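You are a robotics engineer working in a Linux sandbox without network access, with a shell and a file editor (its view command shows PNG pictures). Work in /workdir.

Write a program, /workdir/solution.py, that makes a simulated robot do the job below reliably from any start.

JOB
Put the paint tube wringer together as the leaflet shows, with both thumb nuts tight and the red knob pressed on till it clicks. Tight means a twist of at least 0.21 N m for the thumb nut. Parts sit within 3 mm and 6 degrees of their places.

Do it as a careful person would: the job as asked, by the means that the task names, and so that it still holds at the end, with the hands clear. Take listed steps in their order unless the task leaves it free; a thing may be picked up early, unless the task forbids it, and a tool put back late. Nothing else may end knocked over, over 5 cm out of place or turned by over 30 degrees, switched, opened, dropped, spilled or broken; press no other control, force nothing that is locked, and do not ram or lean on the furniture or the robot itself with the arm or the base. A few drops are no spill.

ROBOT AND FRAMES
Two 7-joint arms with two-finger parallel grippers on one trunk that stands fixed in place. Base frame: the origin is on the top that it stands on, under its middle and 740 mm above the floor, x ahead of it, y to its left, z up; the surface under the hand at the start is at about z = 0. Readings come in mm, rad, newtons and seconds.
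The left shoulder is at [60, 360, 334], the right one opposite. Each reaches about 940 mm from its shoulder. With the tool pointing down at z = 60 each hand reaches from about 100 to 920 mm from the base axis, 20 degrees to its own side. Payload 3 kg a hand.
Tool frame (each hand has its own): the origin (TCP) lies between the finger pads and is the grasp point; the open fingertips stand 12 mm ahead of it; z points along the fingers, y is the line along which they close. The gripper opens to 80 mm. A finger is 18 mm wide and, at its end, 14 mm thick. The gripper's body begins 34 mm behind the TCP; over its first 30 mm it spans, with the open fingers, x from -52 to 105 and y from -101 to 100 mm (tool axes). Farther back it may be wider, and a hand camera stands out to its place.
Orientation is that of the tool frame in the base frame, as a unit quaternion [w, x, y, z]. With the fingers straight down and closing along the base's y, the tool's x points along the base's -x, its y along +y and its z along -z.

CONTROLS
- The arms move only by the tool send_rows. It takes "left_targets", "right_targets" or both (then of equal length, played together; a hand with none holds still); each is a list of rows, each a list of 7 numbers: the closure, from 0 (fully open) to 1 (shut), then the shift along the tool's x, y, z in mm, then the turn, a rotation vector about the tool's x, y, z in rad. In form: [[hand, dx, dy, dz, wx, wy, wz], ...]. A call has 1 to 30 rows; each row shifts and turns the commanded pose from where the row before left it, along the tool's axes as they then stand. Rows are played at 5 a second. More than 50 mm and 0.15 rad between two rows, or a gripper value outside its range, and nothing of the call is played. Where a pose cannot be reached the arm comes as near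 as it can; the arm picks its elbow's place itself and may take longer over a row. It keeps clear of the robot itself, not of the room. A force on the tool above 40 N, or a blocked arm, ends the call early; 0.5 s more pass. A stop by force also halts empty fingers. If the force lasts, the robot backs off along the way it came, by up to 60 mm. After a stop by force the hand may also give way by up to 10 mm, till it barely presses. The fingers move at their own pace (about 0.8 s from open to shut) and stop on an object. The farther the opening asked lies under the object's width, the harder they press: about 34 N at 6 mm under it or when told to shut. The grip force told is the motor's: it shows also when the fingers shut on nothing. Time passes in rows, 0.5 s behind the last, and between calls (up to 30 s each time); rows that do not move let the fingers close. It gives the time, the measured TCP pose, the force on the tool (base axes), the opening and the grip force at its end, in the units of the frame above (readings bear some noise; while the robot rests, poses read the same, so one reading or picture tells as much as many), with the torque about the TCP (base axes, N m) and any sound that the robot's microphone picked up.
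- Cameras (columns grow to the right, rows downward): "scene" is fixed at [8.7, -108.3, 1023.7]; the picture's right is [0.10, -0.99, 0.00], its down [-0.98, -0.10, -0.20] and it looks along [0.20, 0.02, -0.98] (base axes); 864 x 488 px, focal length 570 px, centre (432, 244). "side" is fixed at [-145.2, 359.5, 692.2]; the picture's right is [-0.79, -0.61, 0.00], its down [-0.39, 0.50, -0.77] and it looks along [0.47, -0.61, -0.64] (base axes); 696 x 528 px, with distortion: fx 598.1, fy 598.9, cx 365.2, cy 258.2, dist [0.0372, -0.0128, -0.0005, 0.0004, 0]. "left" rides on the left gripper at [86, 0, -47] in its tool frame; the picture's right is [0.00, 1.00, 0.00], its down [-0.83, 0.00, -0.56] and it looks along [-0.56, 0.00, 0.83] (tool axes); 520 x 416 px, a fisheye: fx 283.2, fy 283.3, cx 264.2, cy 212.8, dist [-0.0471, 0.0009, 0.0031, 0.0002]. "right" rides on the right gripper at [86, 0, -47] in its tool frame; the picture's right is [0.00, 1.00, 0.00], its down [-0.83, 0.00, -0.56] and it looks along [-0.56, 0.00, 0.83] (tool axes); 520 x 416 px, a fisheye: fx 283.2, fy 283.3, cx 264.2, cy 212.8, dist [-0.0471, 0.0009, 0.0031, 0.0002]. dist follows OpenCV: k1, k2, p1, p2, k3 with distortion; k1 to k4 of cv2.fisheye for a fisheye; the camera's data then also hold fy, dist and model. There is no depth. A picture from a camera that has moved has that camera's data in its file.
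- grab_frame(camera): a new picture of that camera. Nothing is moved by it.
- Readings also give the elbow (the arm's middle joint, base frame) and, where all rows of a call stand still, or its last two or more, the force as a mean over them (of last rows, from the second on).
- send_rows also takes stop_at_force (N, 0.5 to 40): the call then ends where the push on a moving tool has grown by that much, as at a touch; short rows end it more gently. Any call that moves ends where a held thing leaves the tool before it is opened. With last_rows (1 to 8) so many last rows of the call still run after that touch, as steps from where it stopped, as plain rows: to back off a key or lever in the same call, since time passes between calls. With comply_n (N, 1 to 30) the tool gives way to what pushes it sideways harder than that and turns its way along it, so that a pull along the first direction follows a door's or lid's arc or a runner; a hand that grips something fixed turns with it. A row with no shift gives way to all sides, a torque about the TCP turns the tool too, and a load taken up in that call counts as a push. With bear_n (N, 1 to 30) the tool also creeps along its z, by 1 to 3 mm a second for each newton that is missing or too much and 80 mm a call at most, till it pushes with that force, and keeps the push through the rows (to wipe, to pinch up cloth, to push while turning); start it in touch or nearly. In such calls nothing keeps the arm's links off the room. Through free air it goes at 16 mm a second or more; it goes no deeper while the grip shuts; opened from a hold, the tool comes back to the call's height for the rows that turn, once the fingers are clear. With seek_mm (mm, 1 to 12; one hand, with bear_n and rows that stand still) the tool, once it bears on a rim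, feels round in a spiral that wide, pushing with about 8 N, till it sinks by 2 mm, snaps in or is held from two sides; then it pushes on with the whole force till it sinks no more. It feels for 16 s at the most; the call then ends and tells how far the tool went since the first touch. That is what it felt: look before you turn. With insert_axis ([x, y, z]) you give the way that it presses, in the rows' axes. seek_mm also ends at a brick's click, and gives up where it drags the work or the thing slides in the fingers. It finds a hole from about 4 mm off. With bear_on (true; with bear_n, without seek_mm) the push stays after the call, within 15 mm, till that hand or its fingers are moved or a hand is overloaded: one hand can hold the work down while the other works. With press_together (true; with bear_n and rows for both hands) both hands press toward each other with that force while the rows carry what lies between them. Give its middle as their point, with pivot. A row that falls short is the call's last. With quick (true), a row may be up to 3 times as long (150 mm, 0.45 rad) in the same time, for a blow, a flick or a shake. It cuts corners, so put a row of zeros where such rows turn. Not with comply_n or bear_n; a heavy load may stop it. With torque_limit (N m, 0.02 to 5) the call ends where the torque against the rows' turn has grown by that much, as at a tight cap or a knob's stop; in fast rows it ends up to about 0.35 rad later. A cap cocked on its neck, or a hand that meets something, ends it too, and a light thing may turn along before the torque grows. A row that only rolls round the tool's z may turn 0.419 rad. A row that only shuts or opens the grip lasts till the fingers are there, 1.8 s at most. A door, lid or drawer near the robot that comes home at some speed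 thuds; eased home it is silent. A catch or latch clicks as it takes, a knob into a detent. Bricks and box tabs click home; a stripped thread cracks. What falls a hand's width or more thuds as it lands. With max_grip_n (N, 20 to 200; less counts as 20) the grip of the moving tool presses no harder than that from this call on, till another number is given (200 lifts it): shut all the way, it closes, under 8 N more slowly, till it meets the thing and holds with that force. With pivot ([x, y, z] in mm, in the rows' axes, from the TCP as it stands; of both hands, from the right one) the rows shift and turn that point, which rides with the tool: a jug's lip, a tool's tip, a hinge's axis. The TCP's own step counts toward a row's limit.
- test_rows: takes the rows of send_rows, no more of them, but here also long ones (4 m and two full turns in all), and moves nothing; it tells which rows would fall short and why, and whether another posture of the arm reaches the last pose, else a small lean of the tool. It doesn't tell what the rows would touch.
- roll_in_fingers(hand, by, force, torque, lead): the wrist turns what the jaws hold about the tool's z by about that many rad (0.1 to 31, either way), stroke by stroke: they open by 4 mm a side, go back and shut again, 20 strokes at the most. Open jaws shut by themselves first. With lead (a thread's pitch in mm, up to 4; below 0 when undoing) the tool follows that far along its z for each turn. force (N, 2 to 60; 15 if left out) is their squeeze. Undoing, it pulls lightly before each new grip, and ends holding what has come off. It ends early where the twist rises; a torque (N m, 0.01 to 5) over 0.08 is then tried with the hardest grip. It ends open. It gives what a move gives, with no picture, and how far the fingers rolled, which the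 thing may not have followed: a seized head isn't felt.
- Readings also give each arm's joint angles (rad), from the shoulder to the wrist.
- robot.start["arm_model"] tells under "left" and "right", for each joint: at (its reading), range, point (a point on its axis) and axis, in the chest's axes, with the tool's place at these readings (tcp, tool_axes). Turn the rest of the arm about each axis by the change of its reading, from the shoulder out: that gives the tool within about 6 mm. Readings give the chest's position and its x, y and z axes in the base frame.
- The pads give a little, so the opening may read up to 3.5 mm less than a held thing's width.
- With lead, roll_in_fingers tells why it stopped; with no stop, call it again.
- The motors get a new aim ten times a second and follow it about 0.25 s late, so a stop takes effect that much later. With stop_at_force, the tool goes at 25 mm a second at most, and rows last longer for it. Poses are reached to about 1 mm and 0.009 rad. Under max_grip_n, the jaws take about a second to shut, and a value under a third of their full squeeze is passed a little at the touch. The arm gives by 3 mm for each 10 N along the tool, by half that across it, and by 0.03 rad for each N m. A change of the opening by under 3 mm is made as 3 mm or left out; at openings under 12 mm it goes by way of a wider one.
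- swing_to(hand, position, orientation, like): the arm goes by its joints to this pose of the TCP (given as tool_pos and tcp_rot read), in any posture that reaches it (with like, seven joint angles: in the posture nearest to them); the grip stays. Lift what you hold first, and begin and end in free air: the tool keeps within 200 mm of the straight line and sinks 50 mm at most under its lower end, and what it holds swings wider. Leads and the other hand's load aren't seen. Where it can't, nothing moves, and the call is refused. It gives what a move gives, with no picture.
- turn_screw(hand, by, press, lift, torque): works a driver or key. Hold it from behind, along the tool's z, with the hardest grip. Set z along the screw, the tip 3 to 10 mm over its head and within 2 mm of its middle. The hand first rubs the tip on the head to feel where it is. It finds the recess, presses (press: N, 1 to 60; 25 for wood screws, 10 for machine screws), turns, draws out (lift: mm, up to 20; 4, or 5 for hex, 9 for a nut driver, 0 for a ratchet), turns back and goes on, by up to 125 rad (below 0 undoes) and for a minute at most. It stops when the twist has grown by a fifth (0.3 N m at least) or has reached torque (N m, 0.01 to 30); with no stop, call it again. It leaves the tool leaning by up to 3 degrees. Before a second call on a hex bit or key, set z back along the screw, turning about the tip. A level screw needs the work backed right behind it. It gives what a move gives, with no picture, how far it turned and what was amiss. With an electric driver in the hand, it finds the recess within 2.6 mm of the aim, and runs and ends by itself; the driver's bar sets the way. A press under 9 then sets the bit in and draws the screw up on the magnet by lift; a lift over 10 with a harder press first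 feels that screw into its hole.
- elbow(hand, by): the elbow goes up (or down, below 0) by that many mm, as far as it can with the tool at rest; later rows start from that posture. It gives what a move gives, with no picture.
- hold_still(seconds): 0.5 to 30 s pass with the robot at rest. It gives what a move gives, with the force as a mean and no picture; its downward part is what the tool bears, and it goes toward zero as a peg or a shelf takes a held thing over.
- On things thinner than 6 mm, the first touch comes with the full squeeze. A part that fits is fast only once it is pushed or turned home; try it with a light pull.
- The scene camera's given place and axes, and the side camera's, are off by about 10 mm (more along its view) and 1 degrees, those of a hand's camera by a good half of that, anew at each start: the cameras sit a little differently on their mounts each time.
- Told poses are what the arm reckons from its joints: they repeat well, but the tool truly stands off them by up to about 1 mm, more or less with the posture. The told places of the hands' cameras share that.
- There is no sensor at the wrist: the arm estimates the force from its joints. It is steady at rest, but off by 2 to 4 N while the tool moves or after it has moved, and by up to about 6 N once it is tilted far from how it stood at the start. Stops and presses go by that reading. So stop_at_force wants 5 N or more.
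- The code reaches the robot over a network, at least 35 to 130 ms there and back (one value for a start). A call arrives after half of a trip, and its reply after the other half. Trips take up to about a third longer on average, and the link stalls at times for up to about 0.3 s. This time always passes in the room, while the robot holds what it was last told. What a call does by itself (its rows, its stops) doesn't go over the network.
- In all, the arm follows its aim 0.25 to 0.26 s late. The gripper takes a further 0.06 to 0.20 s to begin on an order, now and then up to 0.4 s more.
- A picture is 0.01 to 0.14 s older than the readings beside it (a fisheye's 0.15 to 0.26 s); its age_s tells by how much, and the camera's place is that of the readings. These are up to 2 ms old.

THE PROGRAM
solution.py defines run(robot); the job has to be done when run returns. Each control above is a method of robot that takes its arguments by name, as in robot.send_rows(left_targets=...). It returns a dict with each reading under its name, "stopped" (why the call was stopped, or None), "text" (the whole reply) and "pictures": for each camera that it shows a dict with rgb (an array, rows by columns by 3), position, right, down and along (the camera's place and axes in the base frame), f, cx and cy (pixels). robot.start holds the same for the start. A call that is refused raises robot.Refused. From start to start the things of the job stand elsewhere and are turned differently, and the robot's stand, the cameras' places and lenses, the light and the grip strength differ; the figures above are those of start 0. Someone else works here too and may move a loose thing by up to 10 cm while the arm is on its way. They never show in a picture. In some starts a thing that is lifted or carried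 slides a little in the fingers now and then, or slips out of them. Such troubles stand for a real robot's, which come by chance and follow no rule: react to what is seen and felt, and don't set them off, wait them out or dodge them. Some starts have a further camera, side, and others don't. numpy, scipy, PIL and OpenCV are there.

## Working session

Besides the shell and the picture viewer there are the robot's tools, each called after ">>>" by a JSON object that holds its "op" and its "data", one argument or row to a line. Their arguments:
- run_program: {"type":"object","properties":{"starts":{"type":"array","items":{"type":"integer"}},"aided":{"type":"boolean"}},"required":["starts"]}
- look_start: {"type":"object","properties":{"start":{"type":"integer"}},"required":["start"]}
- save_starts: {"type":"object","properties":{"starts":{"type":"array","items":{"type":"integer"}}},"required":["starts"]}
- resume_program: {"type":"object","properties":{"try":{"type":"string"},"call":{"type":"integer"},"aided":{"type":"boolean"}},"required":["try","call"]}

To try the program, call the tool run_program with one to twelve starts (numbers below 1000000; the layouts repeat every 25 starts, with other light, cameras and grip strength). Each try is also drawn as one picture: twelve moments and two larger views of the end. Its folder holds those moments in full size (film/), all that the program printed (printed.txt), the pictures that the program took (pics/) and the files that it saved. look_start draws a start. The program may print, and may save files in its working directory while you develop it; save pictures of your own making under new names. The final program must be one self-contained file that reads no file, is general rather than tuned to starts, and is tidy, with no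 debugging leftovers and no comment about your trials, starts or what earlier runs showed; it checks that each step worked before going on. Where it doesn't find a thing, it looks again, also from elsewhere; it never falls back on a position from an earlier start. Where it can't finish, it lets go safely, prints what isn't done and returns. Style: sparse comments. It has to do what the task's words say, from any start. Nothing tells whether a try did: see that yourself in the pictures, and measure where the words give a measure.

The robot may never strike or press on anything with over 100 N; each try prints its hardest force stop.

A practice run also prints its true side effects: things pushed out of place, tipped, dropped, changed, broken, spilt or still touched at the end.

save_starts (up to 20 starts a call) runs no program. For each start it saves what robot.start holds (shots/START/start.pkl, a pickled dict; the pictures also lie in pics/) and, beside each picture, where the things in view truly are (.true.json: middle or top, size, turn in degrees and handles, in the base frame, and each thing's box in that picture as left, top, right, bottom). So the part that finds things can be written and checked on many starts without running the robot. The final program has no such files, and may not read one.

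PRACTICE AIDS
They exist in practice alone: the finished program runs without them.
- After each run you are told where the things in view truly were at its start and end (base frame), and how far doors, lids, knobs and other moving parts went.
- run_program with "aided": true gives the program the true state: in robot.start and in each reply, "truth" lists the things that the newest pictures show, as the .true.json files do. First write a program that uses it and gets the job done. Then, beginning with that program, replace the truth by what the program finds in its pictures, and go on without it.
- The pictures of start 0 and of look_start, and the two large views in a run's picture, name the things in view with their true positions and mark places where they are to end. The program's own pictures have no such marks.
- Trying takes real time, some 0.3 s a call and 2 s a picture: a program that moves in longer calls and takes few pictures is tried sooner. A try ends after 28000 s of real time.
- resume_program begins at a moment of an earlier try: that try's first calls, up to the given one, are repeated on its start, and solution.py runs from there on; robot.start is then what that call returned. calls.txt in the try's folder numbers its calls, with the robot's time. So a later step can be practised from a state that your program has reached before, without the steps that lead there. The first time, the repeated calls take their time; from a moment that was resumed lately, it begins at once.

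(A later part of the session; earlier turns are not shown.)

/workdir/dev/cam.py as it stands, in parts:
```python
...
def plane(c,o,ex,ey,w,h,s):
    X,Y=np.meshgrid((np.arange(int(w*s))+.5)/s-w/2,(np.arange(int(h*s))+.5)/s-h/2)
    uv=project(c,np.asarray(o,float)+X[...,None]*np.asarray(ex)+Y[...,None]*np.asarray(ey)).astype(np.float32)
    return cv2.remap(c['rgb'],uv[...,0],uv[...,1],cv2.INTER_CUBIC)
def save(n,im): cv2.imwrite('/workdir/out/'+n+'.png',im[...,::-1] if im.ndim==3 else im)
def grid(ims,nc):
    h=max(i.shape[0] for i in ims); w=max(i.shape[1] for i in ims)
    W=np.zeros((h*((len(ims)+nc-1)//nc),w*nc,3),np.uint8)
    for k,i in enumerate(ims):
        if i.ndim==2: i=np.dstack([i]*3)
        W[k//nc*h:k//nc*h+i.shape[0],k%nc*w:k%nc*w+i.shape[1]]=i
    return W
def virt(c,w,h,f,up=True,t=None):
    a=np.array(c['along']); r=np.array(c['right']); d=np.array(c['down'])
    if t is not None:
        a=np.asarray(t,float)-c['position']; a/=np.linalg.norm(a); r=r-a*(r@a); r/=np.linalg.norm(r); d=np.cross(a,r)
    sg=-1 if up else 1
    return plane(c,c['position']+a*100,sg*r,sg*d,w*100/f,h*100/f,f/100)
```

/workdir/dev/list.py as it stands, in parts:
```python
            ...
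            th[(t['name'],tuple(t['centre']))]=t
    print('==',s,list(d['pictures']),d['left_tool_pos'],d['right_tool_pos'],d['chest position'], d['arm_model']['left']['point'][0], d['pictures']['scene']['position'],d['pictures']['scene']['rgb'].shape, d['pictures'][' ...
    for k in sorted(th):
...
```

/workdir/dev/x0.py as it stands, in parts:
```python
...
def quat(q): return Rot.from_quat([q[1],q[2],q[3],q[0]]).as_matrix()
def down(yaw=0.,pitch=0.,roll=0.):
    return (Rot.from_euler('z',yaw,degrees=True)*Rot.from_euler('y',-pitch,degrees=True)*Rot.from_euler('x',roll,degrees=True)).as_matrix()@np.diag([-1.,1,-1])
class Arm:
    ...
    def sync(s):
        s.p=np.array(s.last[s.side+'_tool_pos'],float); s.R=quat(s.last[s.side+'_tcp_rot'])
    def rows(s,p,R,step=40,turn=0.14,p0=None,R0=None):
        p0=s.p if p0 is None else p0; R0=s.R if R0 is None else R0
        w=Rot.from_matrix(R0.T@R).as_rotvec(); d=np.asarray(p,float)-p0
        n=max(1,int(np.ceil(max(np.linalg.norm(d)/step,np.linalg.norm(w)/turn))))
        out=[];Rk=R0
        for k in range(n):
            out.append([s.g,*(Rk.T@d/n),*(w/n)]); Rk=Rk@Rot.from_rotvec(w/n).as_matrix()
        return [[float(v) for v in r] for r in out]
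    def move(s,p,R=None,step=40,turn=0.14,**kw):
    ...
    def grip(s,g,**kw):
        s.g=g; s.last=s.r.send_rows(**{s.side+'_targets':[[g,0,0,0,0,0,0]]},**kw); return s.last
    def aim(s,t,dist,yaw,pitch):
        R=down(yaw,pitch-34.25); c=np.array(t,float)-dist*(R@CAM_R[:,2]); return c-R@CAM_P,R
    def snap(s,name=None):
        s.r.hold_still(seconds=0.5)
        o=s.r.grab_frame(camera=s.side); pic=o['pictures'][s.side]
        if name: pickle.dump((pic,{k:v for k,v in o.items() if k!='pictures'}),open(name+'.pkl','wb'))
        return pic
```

View /workdir/out/leaf.png

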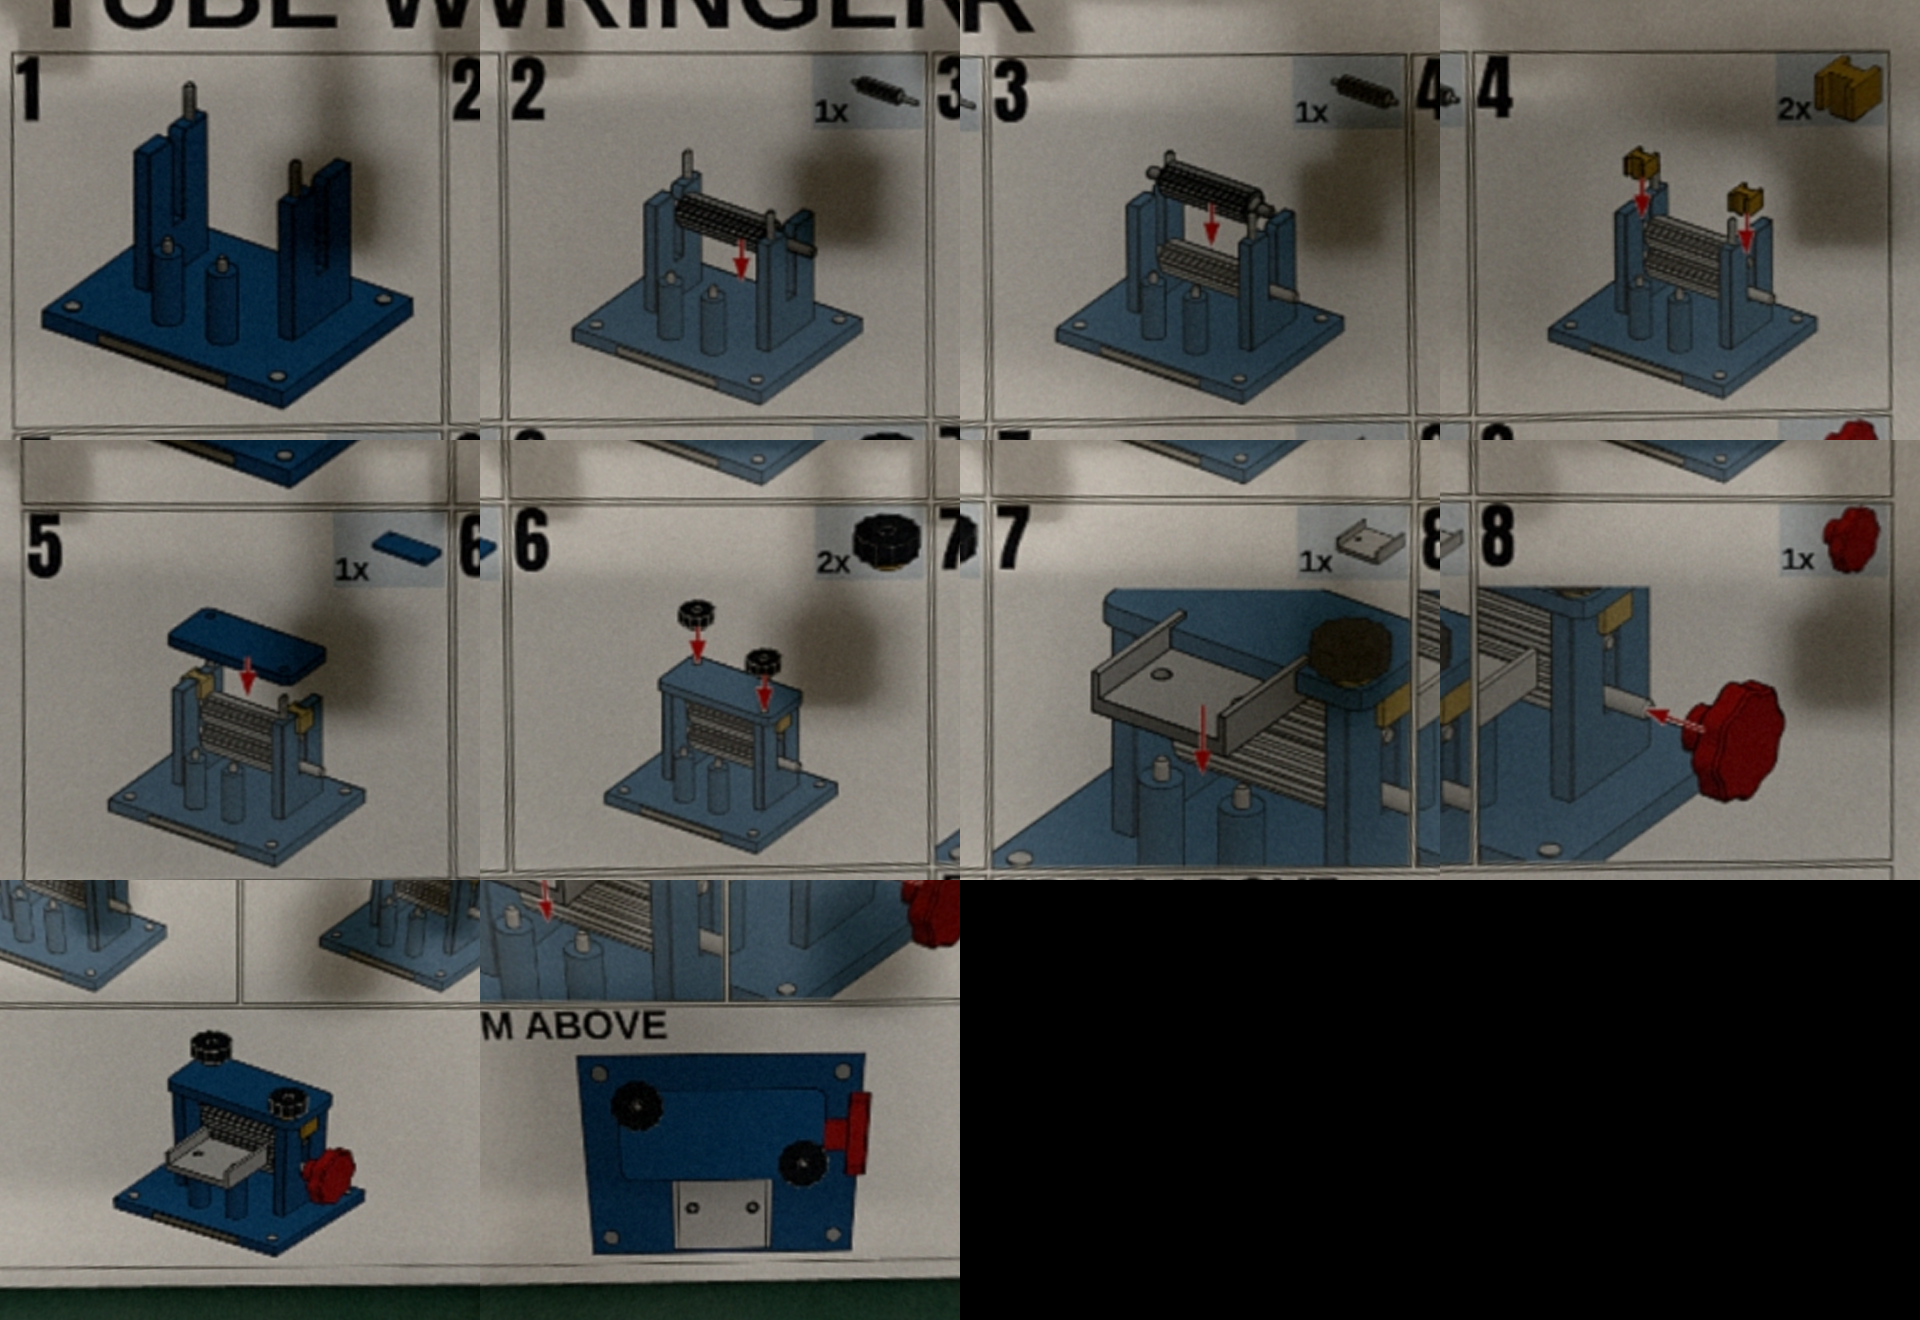

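```bash
cd /workdir/dev; cat > fr.py <<'E'
from cam import *
for s in range(25):
    d=pickle.load(open(f'../shots/{s}/start.pkl','rb'))
    out=[]
    for cn in ('scene','side'):
        c=d['pictures'][cn]
        im=plane(c,[250,-300,10],[0,-1,0],[-1,0,0],800,420,1).astype(int)
        m=((im[...,2]>im[...,0]*1.5+5)&(im[...,2]>im[...,1]*1.15)).astype(np.uint8)
        n,l,st,ce=cv2.connectedComponentsWithStats(m)
        k=1+np.argmax(st[1:,4]) if n>1 else 0
        r=cv2.minAreaRect(np.argwhere(l==k)[:,::-1].astype(np.float32))
        out.append((round(250-(r[0][1]-210)),round(-300-(r[0][0]-400)),np.round(r[1]).tolist(),round(-((r[2]+45)%90-45))))
    print(s,out)
E
python3 fr.py
```

```text
0 [(326, -134, [132.0, 152.0], 0), (296, -163, [201.0, 164.0], 0)]
1 [(326, -368, [171.0, 153.0], 0), (300, -346, [118.0, 168.0], 0)]
2 [(294, -246, [120.0, 154.0], 1), (46, -368, [79.0, 675.0], 6)]
3 [(274, -264, [119.0, 152.0], 1), (99, -370, [101.0, 675.0], 8)]
4 [(298, -345, [146.0, 166.0], 0), (294, -340, [120.0, 180.0], 0)]
5 [(305, -237, [126.0, 151.0], 1), (287, -302, [281.0, 202.0], 0)]
6 [(302, -372, [122.0, 154.0], 0), (311, -372, [133.0, 187.0], 1)]
7 [(304, -176, [157.0, 129.0], 0), (311, -213, [145.0, 288.0], 1)]
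8 [(293, -233, [151.0, 123.0], -1), (307, -274, [142.0, 186.0], 0)]
9 [(296, -360, [137.0, 128.0], -1), (77, -398, [96.0, 638.0], 13)]
10 [(304, -234, [127.0, 153.0], 0), (174, -360, [110.0, 734.0], 15)]
11 [(282, -406, [117.0, 150.0], 0), (262, -111, [125.0, 462.0], -19)]
12 [(293, -351, [164.0, 130.0], 0), (300, -351, [119.0, 164.0], 0)]
13 [(286, -266, [151.0, 118.0], 0), (323, -272, [159.0, 184.0], 0)]
14 [(296, -246, [153.0, 128.0], -1), (81, -354, [94.0, 694.0], 2)]
15 [(300, -359, [121.0, 152.0], 0), (326, -375, [160.0, 235.0], 1)]
16 [(300, -349, [156.0, 121.0], 0), (311, -331, [184.0, 141.0], -1)]
17 [(309, -368, [131.0, 169.0], 0), (305, -326, [142.0, 178.0], 0)]
18 [(310, -191, [84.0, 128.0], 0), (315, -296, [144.0, 300.0], 12)]
19 [(286, -318, [117.0, 147.0], 0), (284, -339, [178.0, 791.0], 30)]
20 [(273, -247, [117.0, 150.0], 1), (321, -276, [177.0, 223.0], 0)]
21 [(247, -401, [121.0, 165.0], 1), (248, -420, [180.0, 146.0], -1)]
22 [(269, -140, [125.0, 151.0], 1), (284, -155, [191.0, 147.0], -1)]
23 [(308, -354, [119.0, 152.0], 0), (116, -392, [89.0, 640.0], 10)]
24 [(290, -384, [142.0, 217.0], 1), (298, -412, [119.0, 297.0], 0)]
```

```bash
cd /workdir; cat dev/x0.py - > solution.py <<'E'
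def run(robot):
    L=Arm(robot,'left'); R=Arm(robot,'right')
    L.move([484,-25,400]); o=L.move([400,360,400])
    F=np.array([295,-255,45.])
    R.move([400,-400,334])
    def views(name,t,vs):
        for i,(d,y,p) in enumerate(vs):
            P,Q=R.aim(t,d,y,p)
            R.move(np.maximum(R.p,[-999,-999,200]))
            if abs(Rot.from_matrix(R.R.T@Q).magnitude())>2.5: R.move([P[0],P[1],200],down(45))
            R.move([P[0],P[1],max(P[2],200)],Q); R.move(P,Q); R.snap(f'{name}{i}')
    views('frame',F,[(260,0,34),(190,0,34),(190,0,15),(200,-45,34),(200,-90,34),(200,-90,50),(200,45,34),(200,90,34),(200,90,50),(200,135,34),(210,180,25),(200,90,5)])
    views('knob',[341,-25,25],[(130,90,34),(130,90,55),(130,135,34),(130,180,34),(130,63,5),(130,-27,34),(130,-27,55),(130,-70,34)])
    views('roll',[140,-143,20],[(150,0,34),(150,90,34),(150,90,55),(150,150,34),(150,180,34),(150,180,55),(150,135,5)])
    views('guide',[213,-538,8],[(130,23,34),(130,113,45),(130,-67,34),(130,-67,5)])
    views('nut',[330,-539,8],[(115,0,34),(115,0,60),(115,-60,5)])
    views('block',[305,-661,9],[(115,-26,34),(115,-26,60),(115,64,34),(115,64,60),(115,-26,5)])
    views('bridge',[249,-398,4],[(150,0,25),(150,24,34),(150,-66,20)])
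E
```

```text
(no output)
```

>>> {"op": "run_program", "data": {
  "starts": [5],
  "aided": true
}}

```text
start 5: the program ran to its end; ended at 191 s after 217 calls; force stops 0; side effects: none; picture: runs/004_start5/film.png
truly, at the start (base frame, mm): long axle roller middle [167.0, -148.0, 24.0], turned 1.0 degrees; short axle roller middle [111.0, -139.0, 24.0], turned 1.0 degrees; brass pressure block middle [289.0, -156.0, 9.0], turned 51.0 degrees; brass pressure block middle [305.0, -661.0, 9.0], turned 64.0 degrees; bridge plate middle [249.0, -398.0, 4.0], turned -66.0 degrees; tube guide middle [213.0, -538.0, 8.0], turned 113.0 degrees; thumb nut middle [358.0, -339.0, 8.0], turned 123.0 degrees; thumb nut middle [330.0, -539.0, 8.0], turned 169.0 degrees; red hand knob middle [341.0, -25.0, 29.0], turned 63.0 degrees; wheel chock middle [346.0, -13.0, 12.0], turned -117.0 degrees; wringer leaflet middle [557.0, -312.0, 133.0], turned -94.0 degrees
truly, at the end (base frame, mm): long axle roller middle [167.0, -148.0, 24.0], turned 1.0 degrees; short axle roller middle [111.0, -139.0, 24.0], turned 1.0 degrees; brass pressure block middle [289.0, -156.0, 9.0], turned 51.0 degrees; brass pressure block middle [305.0, -661.0, 9.0], turned 64.0 degrees; bridge plate middle [249.0, -398.0, 4.0], turned -66.0 degrees; tube guide middle [213.0, -538.0, 8.0], turned 113.0 degrees; thumb nut middle [358.0, -339.0, 8.0], turned 123.0 degrees; thumb nut middle [330.0, -539.0, 8.0], turned 169.0 degrees; red hand knob middle [341.0, -25.0, 29.0], turned 63.0 degrees; roller cradle middle [139.0, -139.0, 14.0], turned -89.0 degrees; wheel chock middle [346.0, -13.0, 12.0], turned -117.0 degrees; wringer leaflet middle [557.0, -312.0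, 133.0], turned -94.0 degrees; pressure plate middle [399.0, 455.0, 5.0], turned -92.0 degrees; wooden wedge middle [255.0, 384.0, 8.0], turned -94.0 degrees; wooden wedge middle [255.0, 428.0, 8.0], turned -87.0 degrees; pink mold half middle [306.0, 508.0, 13.0], turned -87.0 degrees
 -539.    200.  ] [ 136.2 -190.7  202.5] [ 0.48 -1.72  1.35  3.03  0.92  1.73 -1.49]
short right [ 351.49 -539.     55.97] [ 137.1 -191.3  202.4] [ 0.47 -1.72  1.35  3.03  0.91  1.73 -1.49]
short right [ 328.29 -539.    200.  ] [ 137.8 -191.9  202.2] [ 0.46 -1.72  1.35  3.03  0.91  1.73 -1.49]
short right [ 328.29 -539.     60.53] [ 138.7 -192.4  202.4] [ 0.47 -1.72  1.35  3.04  0.92  1.73 -1.48]
short right [ 351.02 -575.41  200.  ] [ 140.  -192.1  203.4] [ 0.46 -1.72  1.35  3.03  0.91  1.73 -1.48]
short right [ 351.02 -575.41  200.  ] [ 145.1 -199.7  203.1] [ 0.41 -1.72  1.34  3.04  0.9   1.75 -1.46]
short right [ 351.02 -575.41   39.53] [ 147.4 -202.2  202.1] [ 0.39 -1.72  1.34  3.04  0.9   1.75 -1.45]
short right [ 324.31 -670.42  200.  ] [ 148.2 -203.   202. ] [ 0.39 -1.72  1.34  3.04  0.9   1.75 -1.44]
short right [ 324.31 -670.42   56.97] [ 149.1 -204.3  201.8] [ 0.38 -1.72  1.35  3.04  0.91  1.76 -1.44]
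short right [ 303.46 -660.25  200.  ] [ 150.1 -205.1  201.8] [ 0.37 -1.72  1.35  3.04  0.91  1.76 -1.45]
short right [ 303.46 -660.25   61.53] [ 150.1 -205.1  201.8] [ 0.37 -1.72  1.35  3.04  0.91  1.76 -1.44]
short right [ 314.42 -641.69  200.  ] [ 150.9 -205.7  202.5] [ 0.37 -1.72  1.34  3.04  0.9   1.76 -1.44]
short right [ 314.42 -641.69   56.97] [ 151.9 -206.   202.7] [ 0.36 -1.72  1.34  3.04  0.9   1.76 -1.44]
short right [ 304.25 -662.54  200.  ] [ 151.9 -206.1  202.7] [ 0.36 -1.72  1.34  3.04  0.9   1.76 -1.44]
short right [ 304.25 -662.54   61.53] [ 152.5 -206.7  202.6] [ 0.36 -1.72  1.34  3.04  0.9   1.76 -1.44]
short right [ 342.79 -679.43  200.  ] [ 154.1 -208.4  202.7] [ 0.34 -1.71  1.34  3.03  0.9   1.76 -1.44]
short right [ 342.79 -679.43   40.53] [ 155.1 -210.1  202.4] [ 0.33 -1.72  1.34  3.03  0.9   1.77 -1.44]
short right [ 262.94 -398.    200.  ] [ 158.3 -212.2  202.5] [ 0.3  -1.72  1.34  3.03  0.9   1.77 -1.43]
short right [ 262.94 -398.     79.73] [ 159.2 -214.1  201.3] [ 0.29 -1.71  1.34  3.03  0.9   1.77 -1.42]
short right [ 250.75 -397.22  200.  ] [ 160.2 -214.7  201.4] [ 0.28 -1.72  1.34  3.04  0.9   1.77 -1.41]
short right [ 250.75 -397.22   80.98] [ 161.5 -215.1  201.4] [ 0.27 -1.72  1.34  3.03  0.9   1.78 -1.41]
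short right [ 257.33 -416.71  200.  ] [ 162.9 -215.9  201.1] [ 0.26 -1.72  1.34  3.03  0.9   1.78 -1.41]
short right [ 257.33 -416.71  200.  ] [ 173.  -232.7  202.4] [ 0.12 -1.72  1.32  3.03  0.89  1.82 -1.28]
short right [ 257.33 -416.71   78.23] [ 175.7 -236.6  199.1] [ 0.09 -1.71  1.32  3.03  0.9   1.82 -1.24]
```

```bash
cd /workdir; grep -v '^$' runs/004_start5/printed.txt | head -24 | cut -c1-150; cd dev;  python3 -c "
from cam import *
ims=[virt(pickle.load(open(f'../runs/004_start5/frame{i}.pkl','rb'))[0],480,440,420) for i in range(12)]
save('a',grid(ims,4))"
```

```text
short right [ 235.41 -255.    213.18] [ 271.  -285.3  239.2] [-0.63 -1.72  1.04  3.03  1.05  1.78 -0.53]
short right [ 235.41 -255.    213.18] [ 269.9 -282.3  238. ] [-0.61 -1.73  1.04  3.03  1.05  1.78 -0.52]
short right [ 274.55 -255.    200.  ] [ 274.  -267.9  220.6] [-0.58 -1.73  1.14  3.04  1.15  1.78 -0.48]
short right [ 274.55 -255.    155.14] [ 275.3 -266.5  215.4] [-0.58 -1.71  1.16  3.03  1.17  1.77 -0.48]
short right [ 311.52 -255.    200.  ] [ 278.4 -265.9  214.5] [-0.62 -1.7   1.17  3.01  1.17  1.78 -0.5 ]
short right [ 311.52 -255.    155.8 ] [ 300.9 -257.9  173.9] [-0.77 -1.23  1.28  2.87  1.09  1.54 -0.49]
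short right [ 276.58 -236.58  163.43] [ 278.4 -235.4  176.5] [-0.48 -1.72  1.37  3.03  1.38  1.75  0.41]
short right [ 276.58 -273.42  200.  ] [ 284.5 -247.   201.1] [-0.44 -1.72  1.29  3.03  1.25  1.66 -0.37]
short right [ 276.58 -273.42  163.43] [ 285.3 -248.8  198.2] [-0.46 -1.72  1.3   3.03  1.26  1.67 -0.45]
short right [ 295.   -281.04  200.  ] [ 294.  -272.   200.8] [-0.62 -1.72  1.26  3.03  1.28  1.72 -1.7 ]
short right [ 295.   -281.04  163.43] [ 294.  -272.1  200.7] [-0.62 -1.72  1.26  3.03  1.28  1.72 -1.7 ]
short right [ 295.   -312.68  200.  ] [ 294.  -272.1  200.7] [-0.62 -1.72  1.26  3.03  1.28  1.72 -1.7 ]
short right [ 295.   -312.68  151.67] [ 294.  -272.1  200.7] [-0.62 -1.72  1.26  3.03  1.28  1.72 -1.7 ]
short right [ 306.42 -255.    200.  ] [ 309.6 -259.   200. ] [-0.57 -1.72  1.31  3.03  1.36  1.64 -3.4 ]
short right [ 306.42 -255.    175.11] [ 311.  -257.6  198.3] [-0.57 -1.71  1.31  3.03  1.37  1.63 -3.42]
short right [ 141.92 -143.    200.  ] [ 154.  -137.2  201.3] [ 0.18 -1.72  1.24  3.04  1.25  1.76  0.34]
short right [ 141.92 -143.     96.98] [ 153.8 -135.7  197.8] [ 0.18 -1.72  1.25  3.03  1.27  1.76  0.35]
short right [ 140.   -141.08  200.  ] [ 148.4 -135.9  200.5] [ 0.21 -1.72  1.24  3.03  1.25  1.76 -0.38]
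short right [ 140.   -141.08   96.98] [ 148.5 -134.8  194.1] [ 0.2  -1.72  1.27  3.03  1.27  1.77 -0.45]
short right [ 140.  -168.8  200. ] [ 148.4 -135.1  199.7] [ 0.2  -1.72  1.25  3.03  1.25  1.77 -0.47]
short right [ 140.   -168.8    92.56] [ 149.  -134.3  199.9] [ 0.21 -1.72  1.25  3.03  1.26  1.76 -0.48]
short right [ 138.34 -142.04  200.  ] [ 146.3 -134.6  200.5] [ 0.21 -1.72  1.24  3.03  1.25  1.76 -1.06]
short right [ 138.34 -142.04   96.98] [ 146.8 -133.6  195.2] [ 0.21 -1.72  1.27  3.03  1.27  1.77 -1.13]
short right [ 138.08 -143.    200.  ] [ 143.9 -134.9  200.9] [ 0.23 -1.72  1.24  3.03  1.24  1.76 -1.7 ]
```

View /workdir/out/a.png

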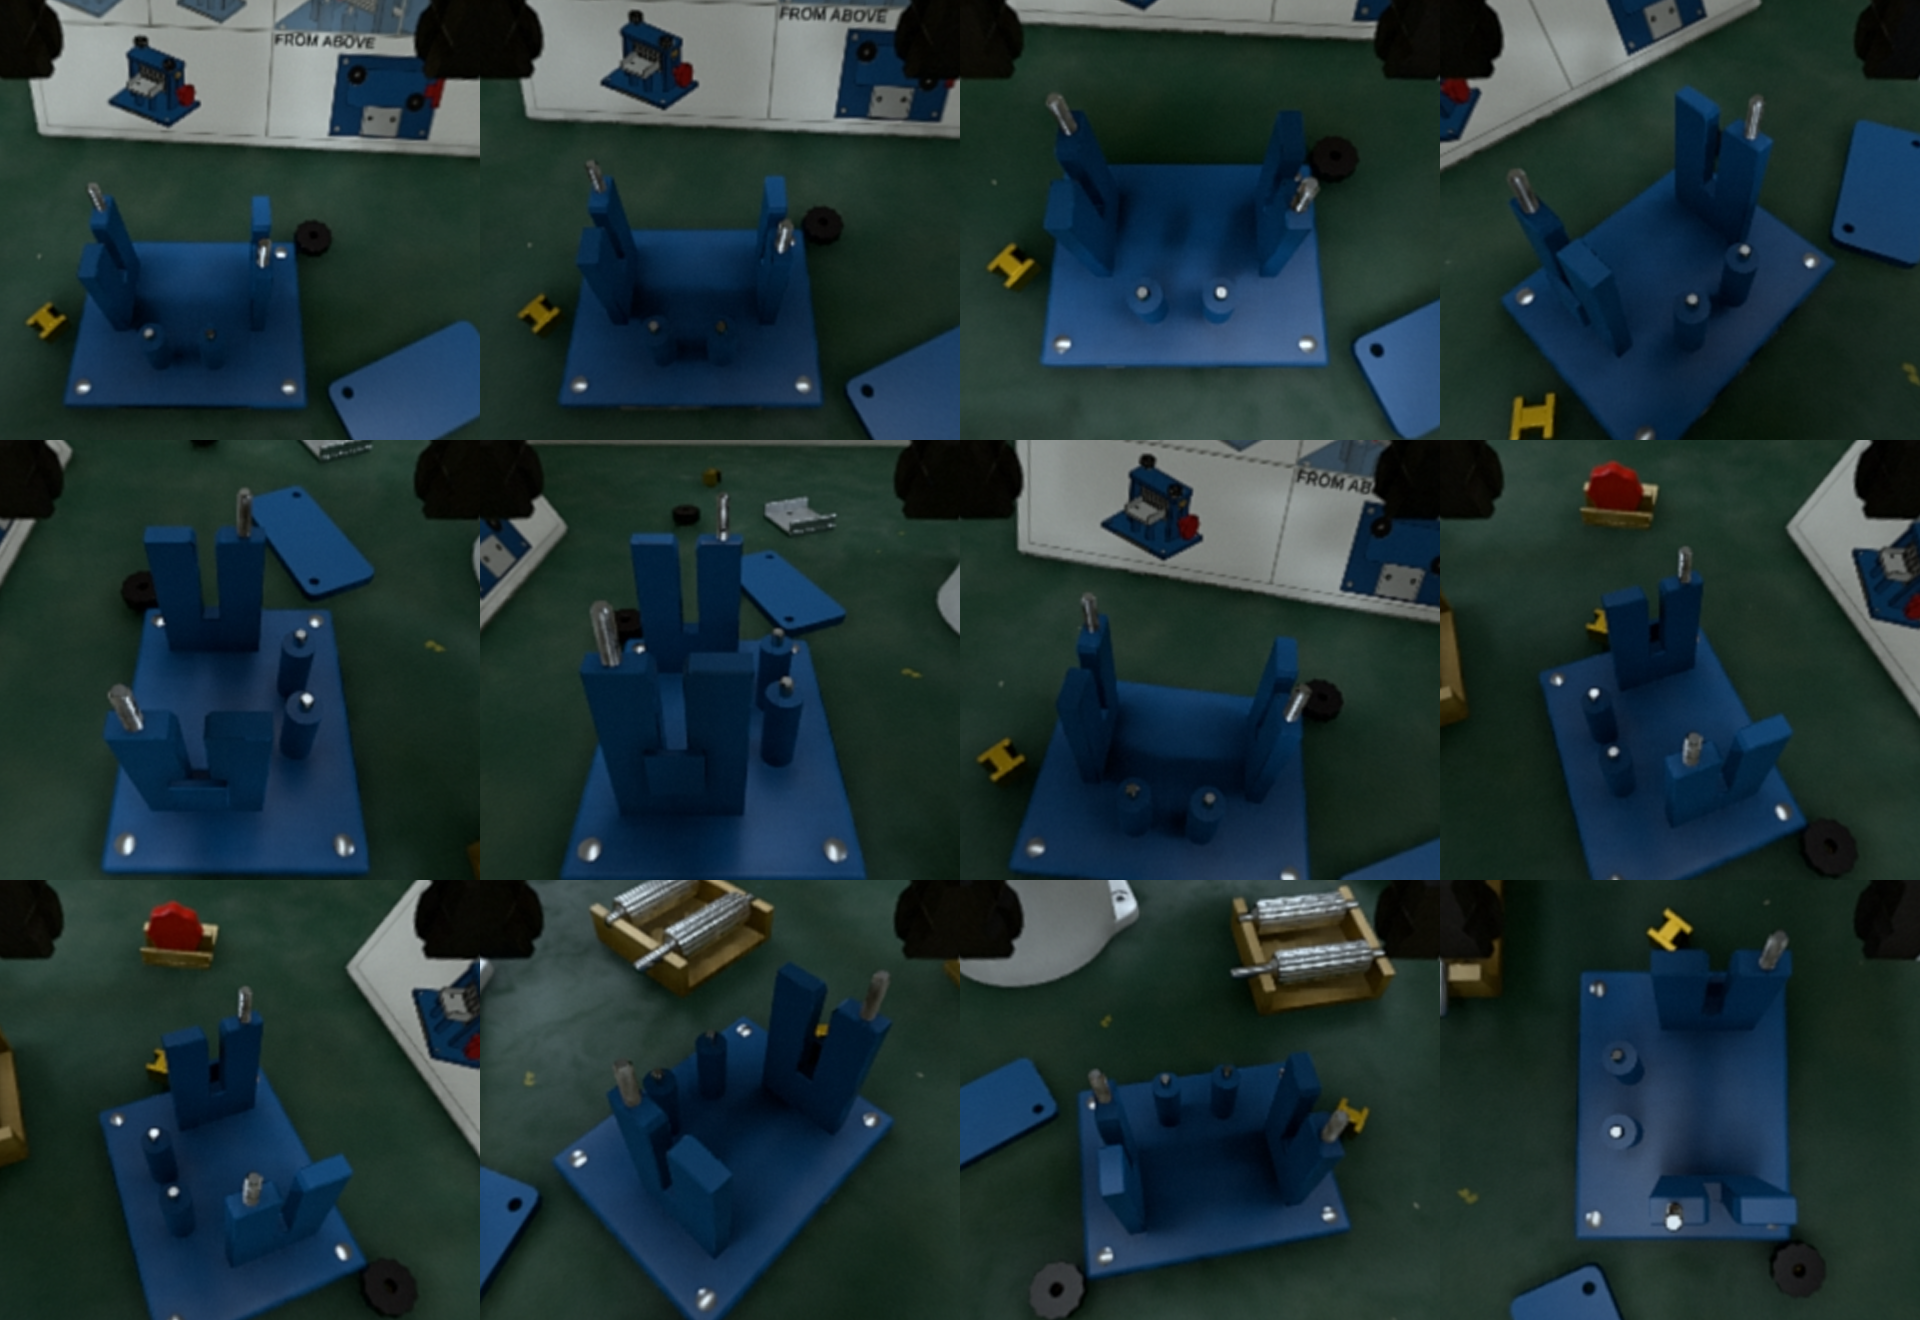

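```bash
cd /workdir/dev;  python3 -c "
from cam import *
L=lambda n:pickle.load(open(f'../runs/004_start5/{n}.pkl','rb'))[0]
ims=[virt(L(f'knob{i}'),400,340,600,t=[341,-25,25]) for i in range(8)]+[virt(L(f'roll{i}'),400,340,600,t=[140,-143,20]) for i in (0,1,4,6)]
save('a',grid(ims,4))"
```

```text
(no output)
```

View /workdir/out/a.png

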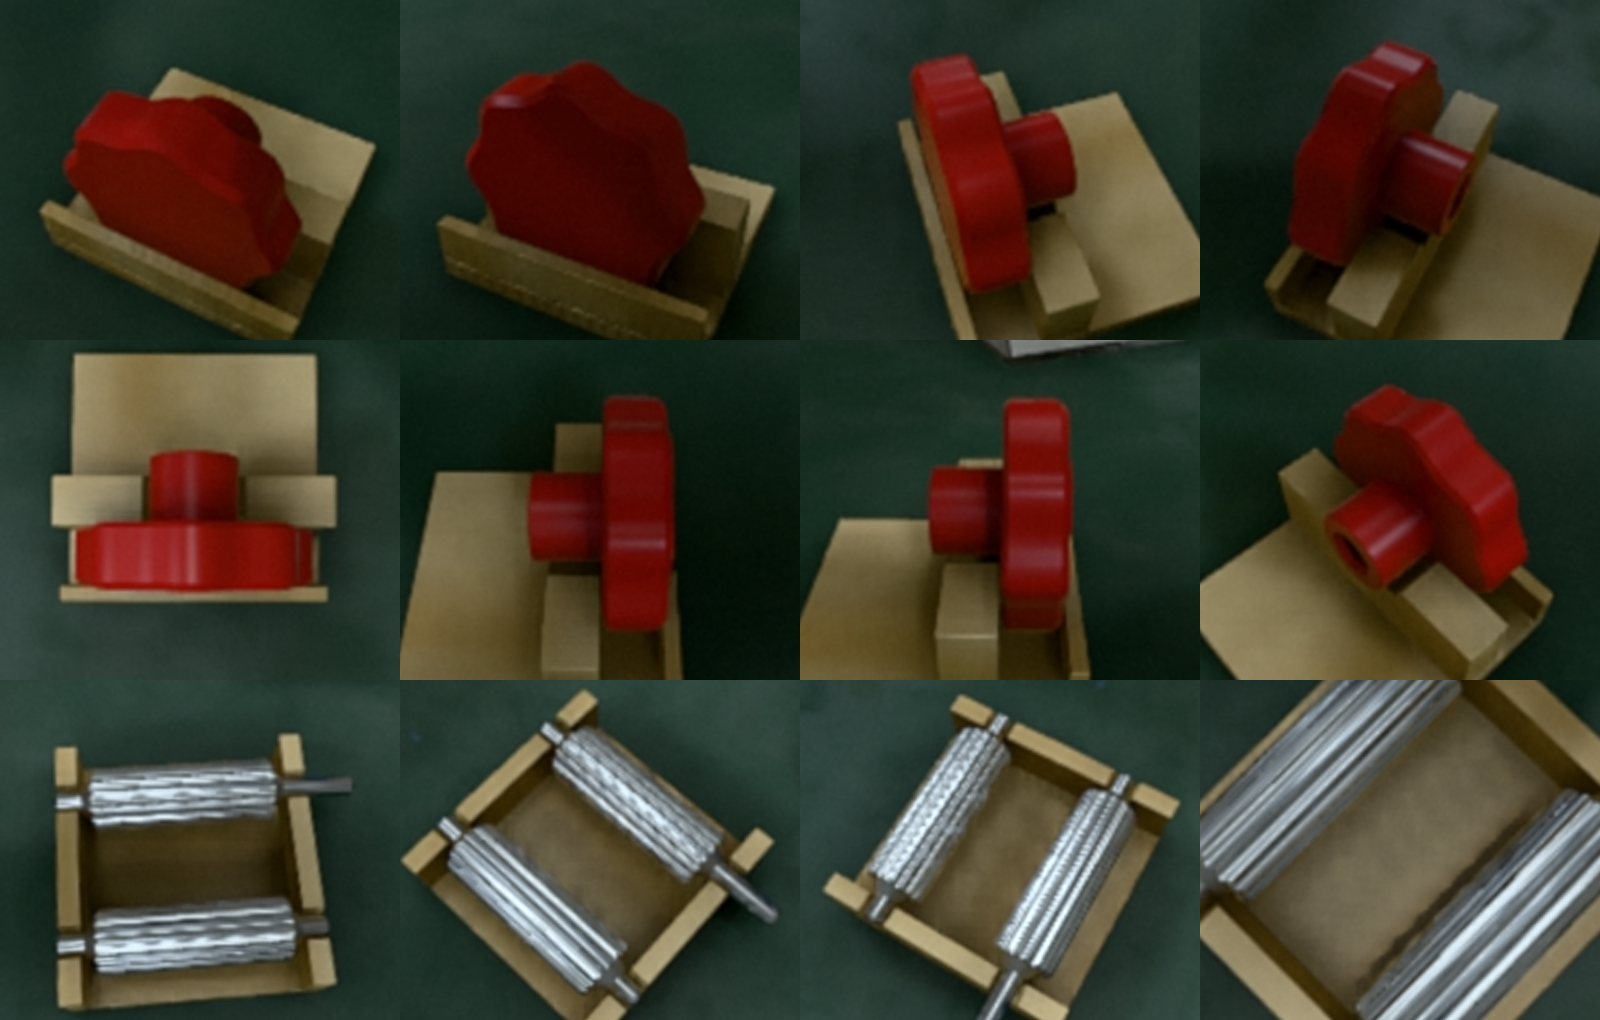

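```bash
cd /workdir/dev; cat > kin0.py <<'E'
import numpy as np
def turn(axis, angle):
    k=np.asarray(axis,float); k=k/np.linalg.norm(k)
    K=np.array([[0,-k[2],k[1]],[k[2],0,-k[0]],[-k[1],k[0],0]])
    a=np.asarray(angle,float)[...,None,None]
    return np.eye(3)+np.sin(a)*K+(1-np.cos(a))*(K@K)
def apply(R,v): return np.einsum('...ij,...j->...i',R,v)
def angle_about(k,a,b):
    return np.arctan2(np.cross(a,b)@k,(a*b).sum(-1)-(a@k)*(b@k))
def two_turns(k1,k2,a,b,sign):
    c=k1@k2; n=np.cross(k1,k2)
    u=(c*(a@k2)-b@k1)/(c*c-1); v=(c*(b@k1)-a@k2)/(c*c-1)
    w=((a*a).sum(-1)-u*u-v*v-2*u*v*c)/(n@n)
    w=np.where(w<0,np.nan,w)
    m=u[...,None]*k1+v[...,None]*k2+(sign*np.sqrt(w))[...,None]*n
    return angle_about(k1,m,b),angle_about(k2,a,m)
class Chain:
    def __init__(s,start,side):
        m=start['arm_model'][side]; o=np.array(start['chest position']); A=np.array(start['chest axes']).T
        s.q0=np.array(m['at']); s.lo,s.hi=np.array(m['range']).T
        s.pt=np.array(m['point'])@A.T+o; s.ax=np.array(m['axis'])@A.T; s.ax/=np.linalg.norm(s.ax,axis=1)[:,None]
        s.tcp=A@m['tcp']+o; s.R0=A@np.array(m['tool_axes']).T
    def links(s,q):
        q=np.asarray(q,float); R=np.broadcast_to(np.eye(3),q.shape[:-1]+(3,3)); t=np.zeros(q.shape[:-1]+(3,)); out=[]
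        for i in range(7):
            Ri=turn(s.ax[i],q[...,i]-s.q0[i]); t=t+apply(R,s.pt[i]-Ri@s.pt[i]); R=R@Ri; out.append((R,t))
        return out
    def fk(s,q):
        R,t=s.links(q)[-1]; return R@s.tcp+t,R@s.R0
    def ik(s,p,R,q7=None):
        q7=np.arange(s.lo[6],s.hi[6],0.04) if q7 is None else np.asarray(q7,float)
        n=len(q7); q7=np.tile(q7,4); s56=np.repeat([1,1,-1,-1],n); s12=np.repeat([1,-1,1,-1],n)
        S,E,W=s.pt[1],s.pt[3],s.pt[5]
        Rt=R@s.R0.T; R7=turn(s.ax[6],s.q0[6]-q7); G=Rt@R7
        w=(R7@(W-s.pt[6])+s.pt[6]-s.tcp)@Rt.T+p
        a,b=W-E,S-E; la,lb=np.linalg.norm(a),np.linalg.norm(b)
        with np.errstate(invalid='ignore'):
            now=angle_about(s.ax[3],b,a)
            d4=np.sign(now)*np.arccos((la*la+lb*lb-((w-S)**2).sum(-1))/(2*la*lb))-now
            R4=turn(s.ax[3],d4)
            u=np.einsum('nji,j->ni',R4,b)+E-W; v=np.einsum('nji,nj->ni',G,S-w)
            d5,d6=two_turns(s.ax[4],s.ax[5],v,u,s56)
            H=G@turn(s.ax[5],-d6)@turn(s.ax[4],-d5)@R4.transpose(0,2,1)
            d1,d2=two_turns(s.ax[0],s.ax[1],np.broadcast_to(s.ax[2],(4*n,3)),H@s.ax[2],s12)
            R3=turn(s.ax[1],-d2)@turn(s.ax[0],-d1)@H
            d3=angle_about(s.ax[2],s.ax[3],R3@s.ax[3])
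            q=np.stack([d1,d2,d3,d4,d5,d6,q7-s.q0[6]],-1)+s.q0
            mid=(s.lo+s.hi)/2; q=(q-mid+np.pi)%(2*np.pi)-np.pi+mid
            return q[((q>s.lo)&(q<s.hi)).all(-1)]
E
python3 - <<'E'
import pickle,time
from kin0 import *
from x0 import down,quat
np.set_printoptions(precision=2,suppress=True,linewidth=200)
d=pickle.load(open('../shots/5/start.pkl','rb'))
for side in ('left','right'):
    c=Chain(d,side); print(c.fk(c.q0)[0],d[side+'_tool_pos'], np.abs(c.R0-quat(d[side+'_tcp_rot'])).max())
    t=time.time(); q=c.ik(np.array([300,-100,100.]),down(30,10)); print(time.time()-t,len(q))
    p,R=c.fk(q); print(np.abs(p-[300,-100,100]).max(),np.abs(R-down(30,10)).max())
c=Chain(d,'right')
for z in (10,50,100,130,160,200,250,300):
    row=[]
    for r in (110,130,150,170,190,210,230,250,270,290,320,350,400):
        q=c.ik(np.array([60+r,-360,z]),down(45),np.arange(-3.6,2.07,0.01))
        if len(q):
            m=np.minimum(q-c.lo,c.hi-q)[:,:6].min(1)
            a=m[q[:,5]>0]; b=m[q[:,5]<=0]
            row.append('%4.2f/%4.2f'%(a.max() if len(a) else 0,b.max() if len(b) else 0))
        else: row.append('    -    ')
    print('%3d'%z,*row)
E
```

```text
[484.31 -24.91 311.8 ] [484.4, -24.9, 311.7] 0.0008999980000019999
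0.002537250518798828 56
0.08417756821853573 1.2170499980344127e-06
[ 440.01 -525.02  334.7 ] [440.2, -525.3, 334.6] 0.0003
0.0015301704406738281 178
0.1227124101070558 1.5432085454361588e-05
 10 0.03/0.00 0.08/0.00 0.13/0.00 0.18/0.00 0.23/0.06 0.25/0.28 0.25/0.33 0.25/0.38 0.25/0.42 0.26/0.37 0.31/0.30 0.39/0.25 0.52/0.14
 50     -     0.00/0.04 0.00/0.09 0.00/0.14 0.00/0.19 0.00/0.25 0.01/0.30 0.06/0.34 0.11/0.30 0.16/0.27 0.25/0.21 0.33/0.16 0.47/0.08
100     -     0.00/0.01 0.00/0.06 0.00/0.12 0.00/0.17 0.00/0.23 0.00/0.21 0.00/0.19 0.05/0.16 0.11/0.14 0.20/0.10 0.29/0.06 0.44/0.00
130     -     0.00/0.00 0.00/0.06 0.00/0.11 0.00/0.14 0.00/0.13 0.00/0.12 0.00/0.10 0.04/0.08 0.10/0.06 0.19/0.03 0.28/0.00 0.43/0.00
160     -     0.00/0.01 0.00/0.03 0.00/0.04 0.00/0.04 0.00/0.03 0.00/0.03 0.00/0.01 0.05/0.00 0.11/0.00 0.20/0.00 0.29/0.00 0.44/0.00
200     -         -         -         -         -         -         -     0.02/0.00 0.08/0.00 0.13/0.00 0.22/0.00 0.31/0.00 0.45/0.00
250     -         -         -         -         -         -     0.03/0.00 0.08/0.00 0.14/0.00 0.19/0.00 0.27/0.00 0.35/0.00 0.49/0.00
300     -         -         -         -     0.04/0.00 0.08/0.00 0.12/0.00 0.17/0.00 0.22/0.00 0.26/0.00 0.34/0.00 0.41/0.00 0.54/0.00
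```

```bash
cd /workdir; cat dev/x0.py dev/kin0.py - > solution.py <<'E'
def wxyz(R):
    q=Rot.from_matrix(R).as_quat(); return [float(q[3]),*map(float,q[:3])]
def go(A,c,p,R,flip=None):
    q0=np.array(A.last[A.side+'_joint angles']); q=c.ik(np.array(p,float),R,np.arange(-3.6,2.07,0.01))
    if flip is not None: q=q[(q[:,5]<0)==flip]
    if not len(q): print('no ik',p); return
    m=np.minimum(q-c.lo,c.hi-q).min(1)
    q=q[np.argmin(np.linalg.norm(q-q0,axis=1)*0.1-np.minimum(m,0.3)*3)]
    t=A.last['clock']
    try:
        A.last=A.r.swing_to(hand=A.side,position=[float(v) for v in p],orientation=wxyz(R),like=[float(v) for v in q])
    except A.r.Refused as e: print('refused',e); return
    A.sync(); print('swing',A.side,np.array(p),A.p,q,np.array(A.last[A.side+'_joint angles']),A.last['stopped'],round(A.last['clock']-t,1))
def run(robot):
    L=Arm(robot,'left'); R=Arm(robot,'right'); cl=Chain(robot.start,'left'); cr=Chain(robot.start,'right')
    L.move([484,-25,400]); o=L.move([400,300,400])
    G=np.array([330,-130,300.])
    go(R,cr,G,down(0)); print(R.last['text'][-400:])
    go(L,cl,*L.aim(G+[0,0,30],260,-90,90))
    for i,y in enumerate((0,90,180,-45)):
        go(R,cr,G,down(y)); L.snap(f'grip{i}'); pickle.dump(R.last,open(f'gripR{i}.pkl','wb'))
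    go(R,cr,G,down(0)); R.grip(1); L.snap('grip4'); pickle.dump(R.last,open(f'gripR4.pkl','wb')); R.snap('self1'); R.grip(0.6); R.snap('self2'); R.grip(0)
    go(R,cr,G,down(90,80)); L.snap('grip5'); pickle.dump(R.last,open(f'gripR5.pkl','wb'))
    go(R,cr,G,down(0))
    go(R,cr,[330,-560,300],down(0))
    go(L,cl,*L.aim([0,0,100],300,-90,70)); L.snap('mast0')
    go(L,cl,[330,200,300],down(-100))
    go(L,cl,*L.aim([0,0,100],300,-170,65)); L.snap('mast1')
    go(L,cl,*L.aim([60,-360,100],380,-100,65)); L.snap('base0')
    go(L,cl,*L.aim([60,-360,100],380,-130,65)); L.snap('base1')
    go(L,cl,[400,300,400],down(0))
    def views(name,t,vs):
        for i,(d,y,p) in enumerate(vs):
            P,Q=R.aim(t,d,y,p)
            go(R,cr,P,Q); R.snap(f'{name}{i}')
    views('block',[305,-661,9],[(125,-26,34),(125,-26,60),(125,64,34),(125,64,60),(125,64,5)])
    views('nut',[330,-539,8],[(125,64,34),(125,64,60),(125,100,5)])
    views('guide',[213,-538,8],[(140,113,34),(140,113,60),(140,113,5),(140,190,50)])
    go(R,cr,[260,-520,140],down(0),True); robot.grab_frame(camera='side')
    for p in ([249,-398,140],[249,-398,80],[249,-398,140],[290,-260,150],[250,-450,150],[220,-500,150]):
        R.move(p); print(R.p,np.array(R.last['right_joint angles']),R.last['clock'])
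        R.snap(f'bridge{int(p[1])}_{p[2]}')
    robot.grab_frame(camera='side')
    print(robot.test_rows(right_targets=R.rows([110,-440,60],R.R,step=20))['text'])
E
```

```text
(no output)
```

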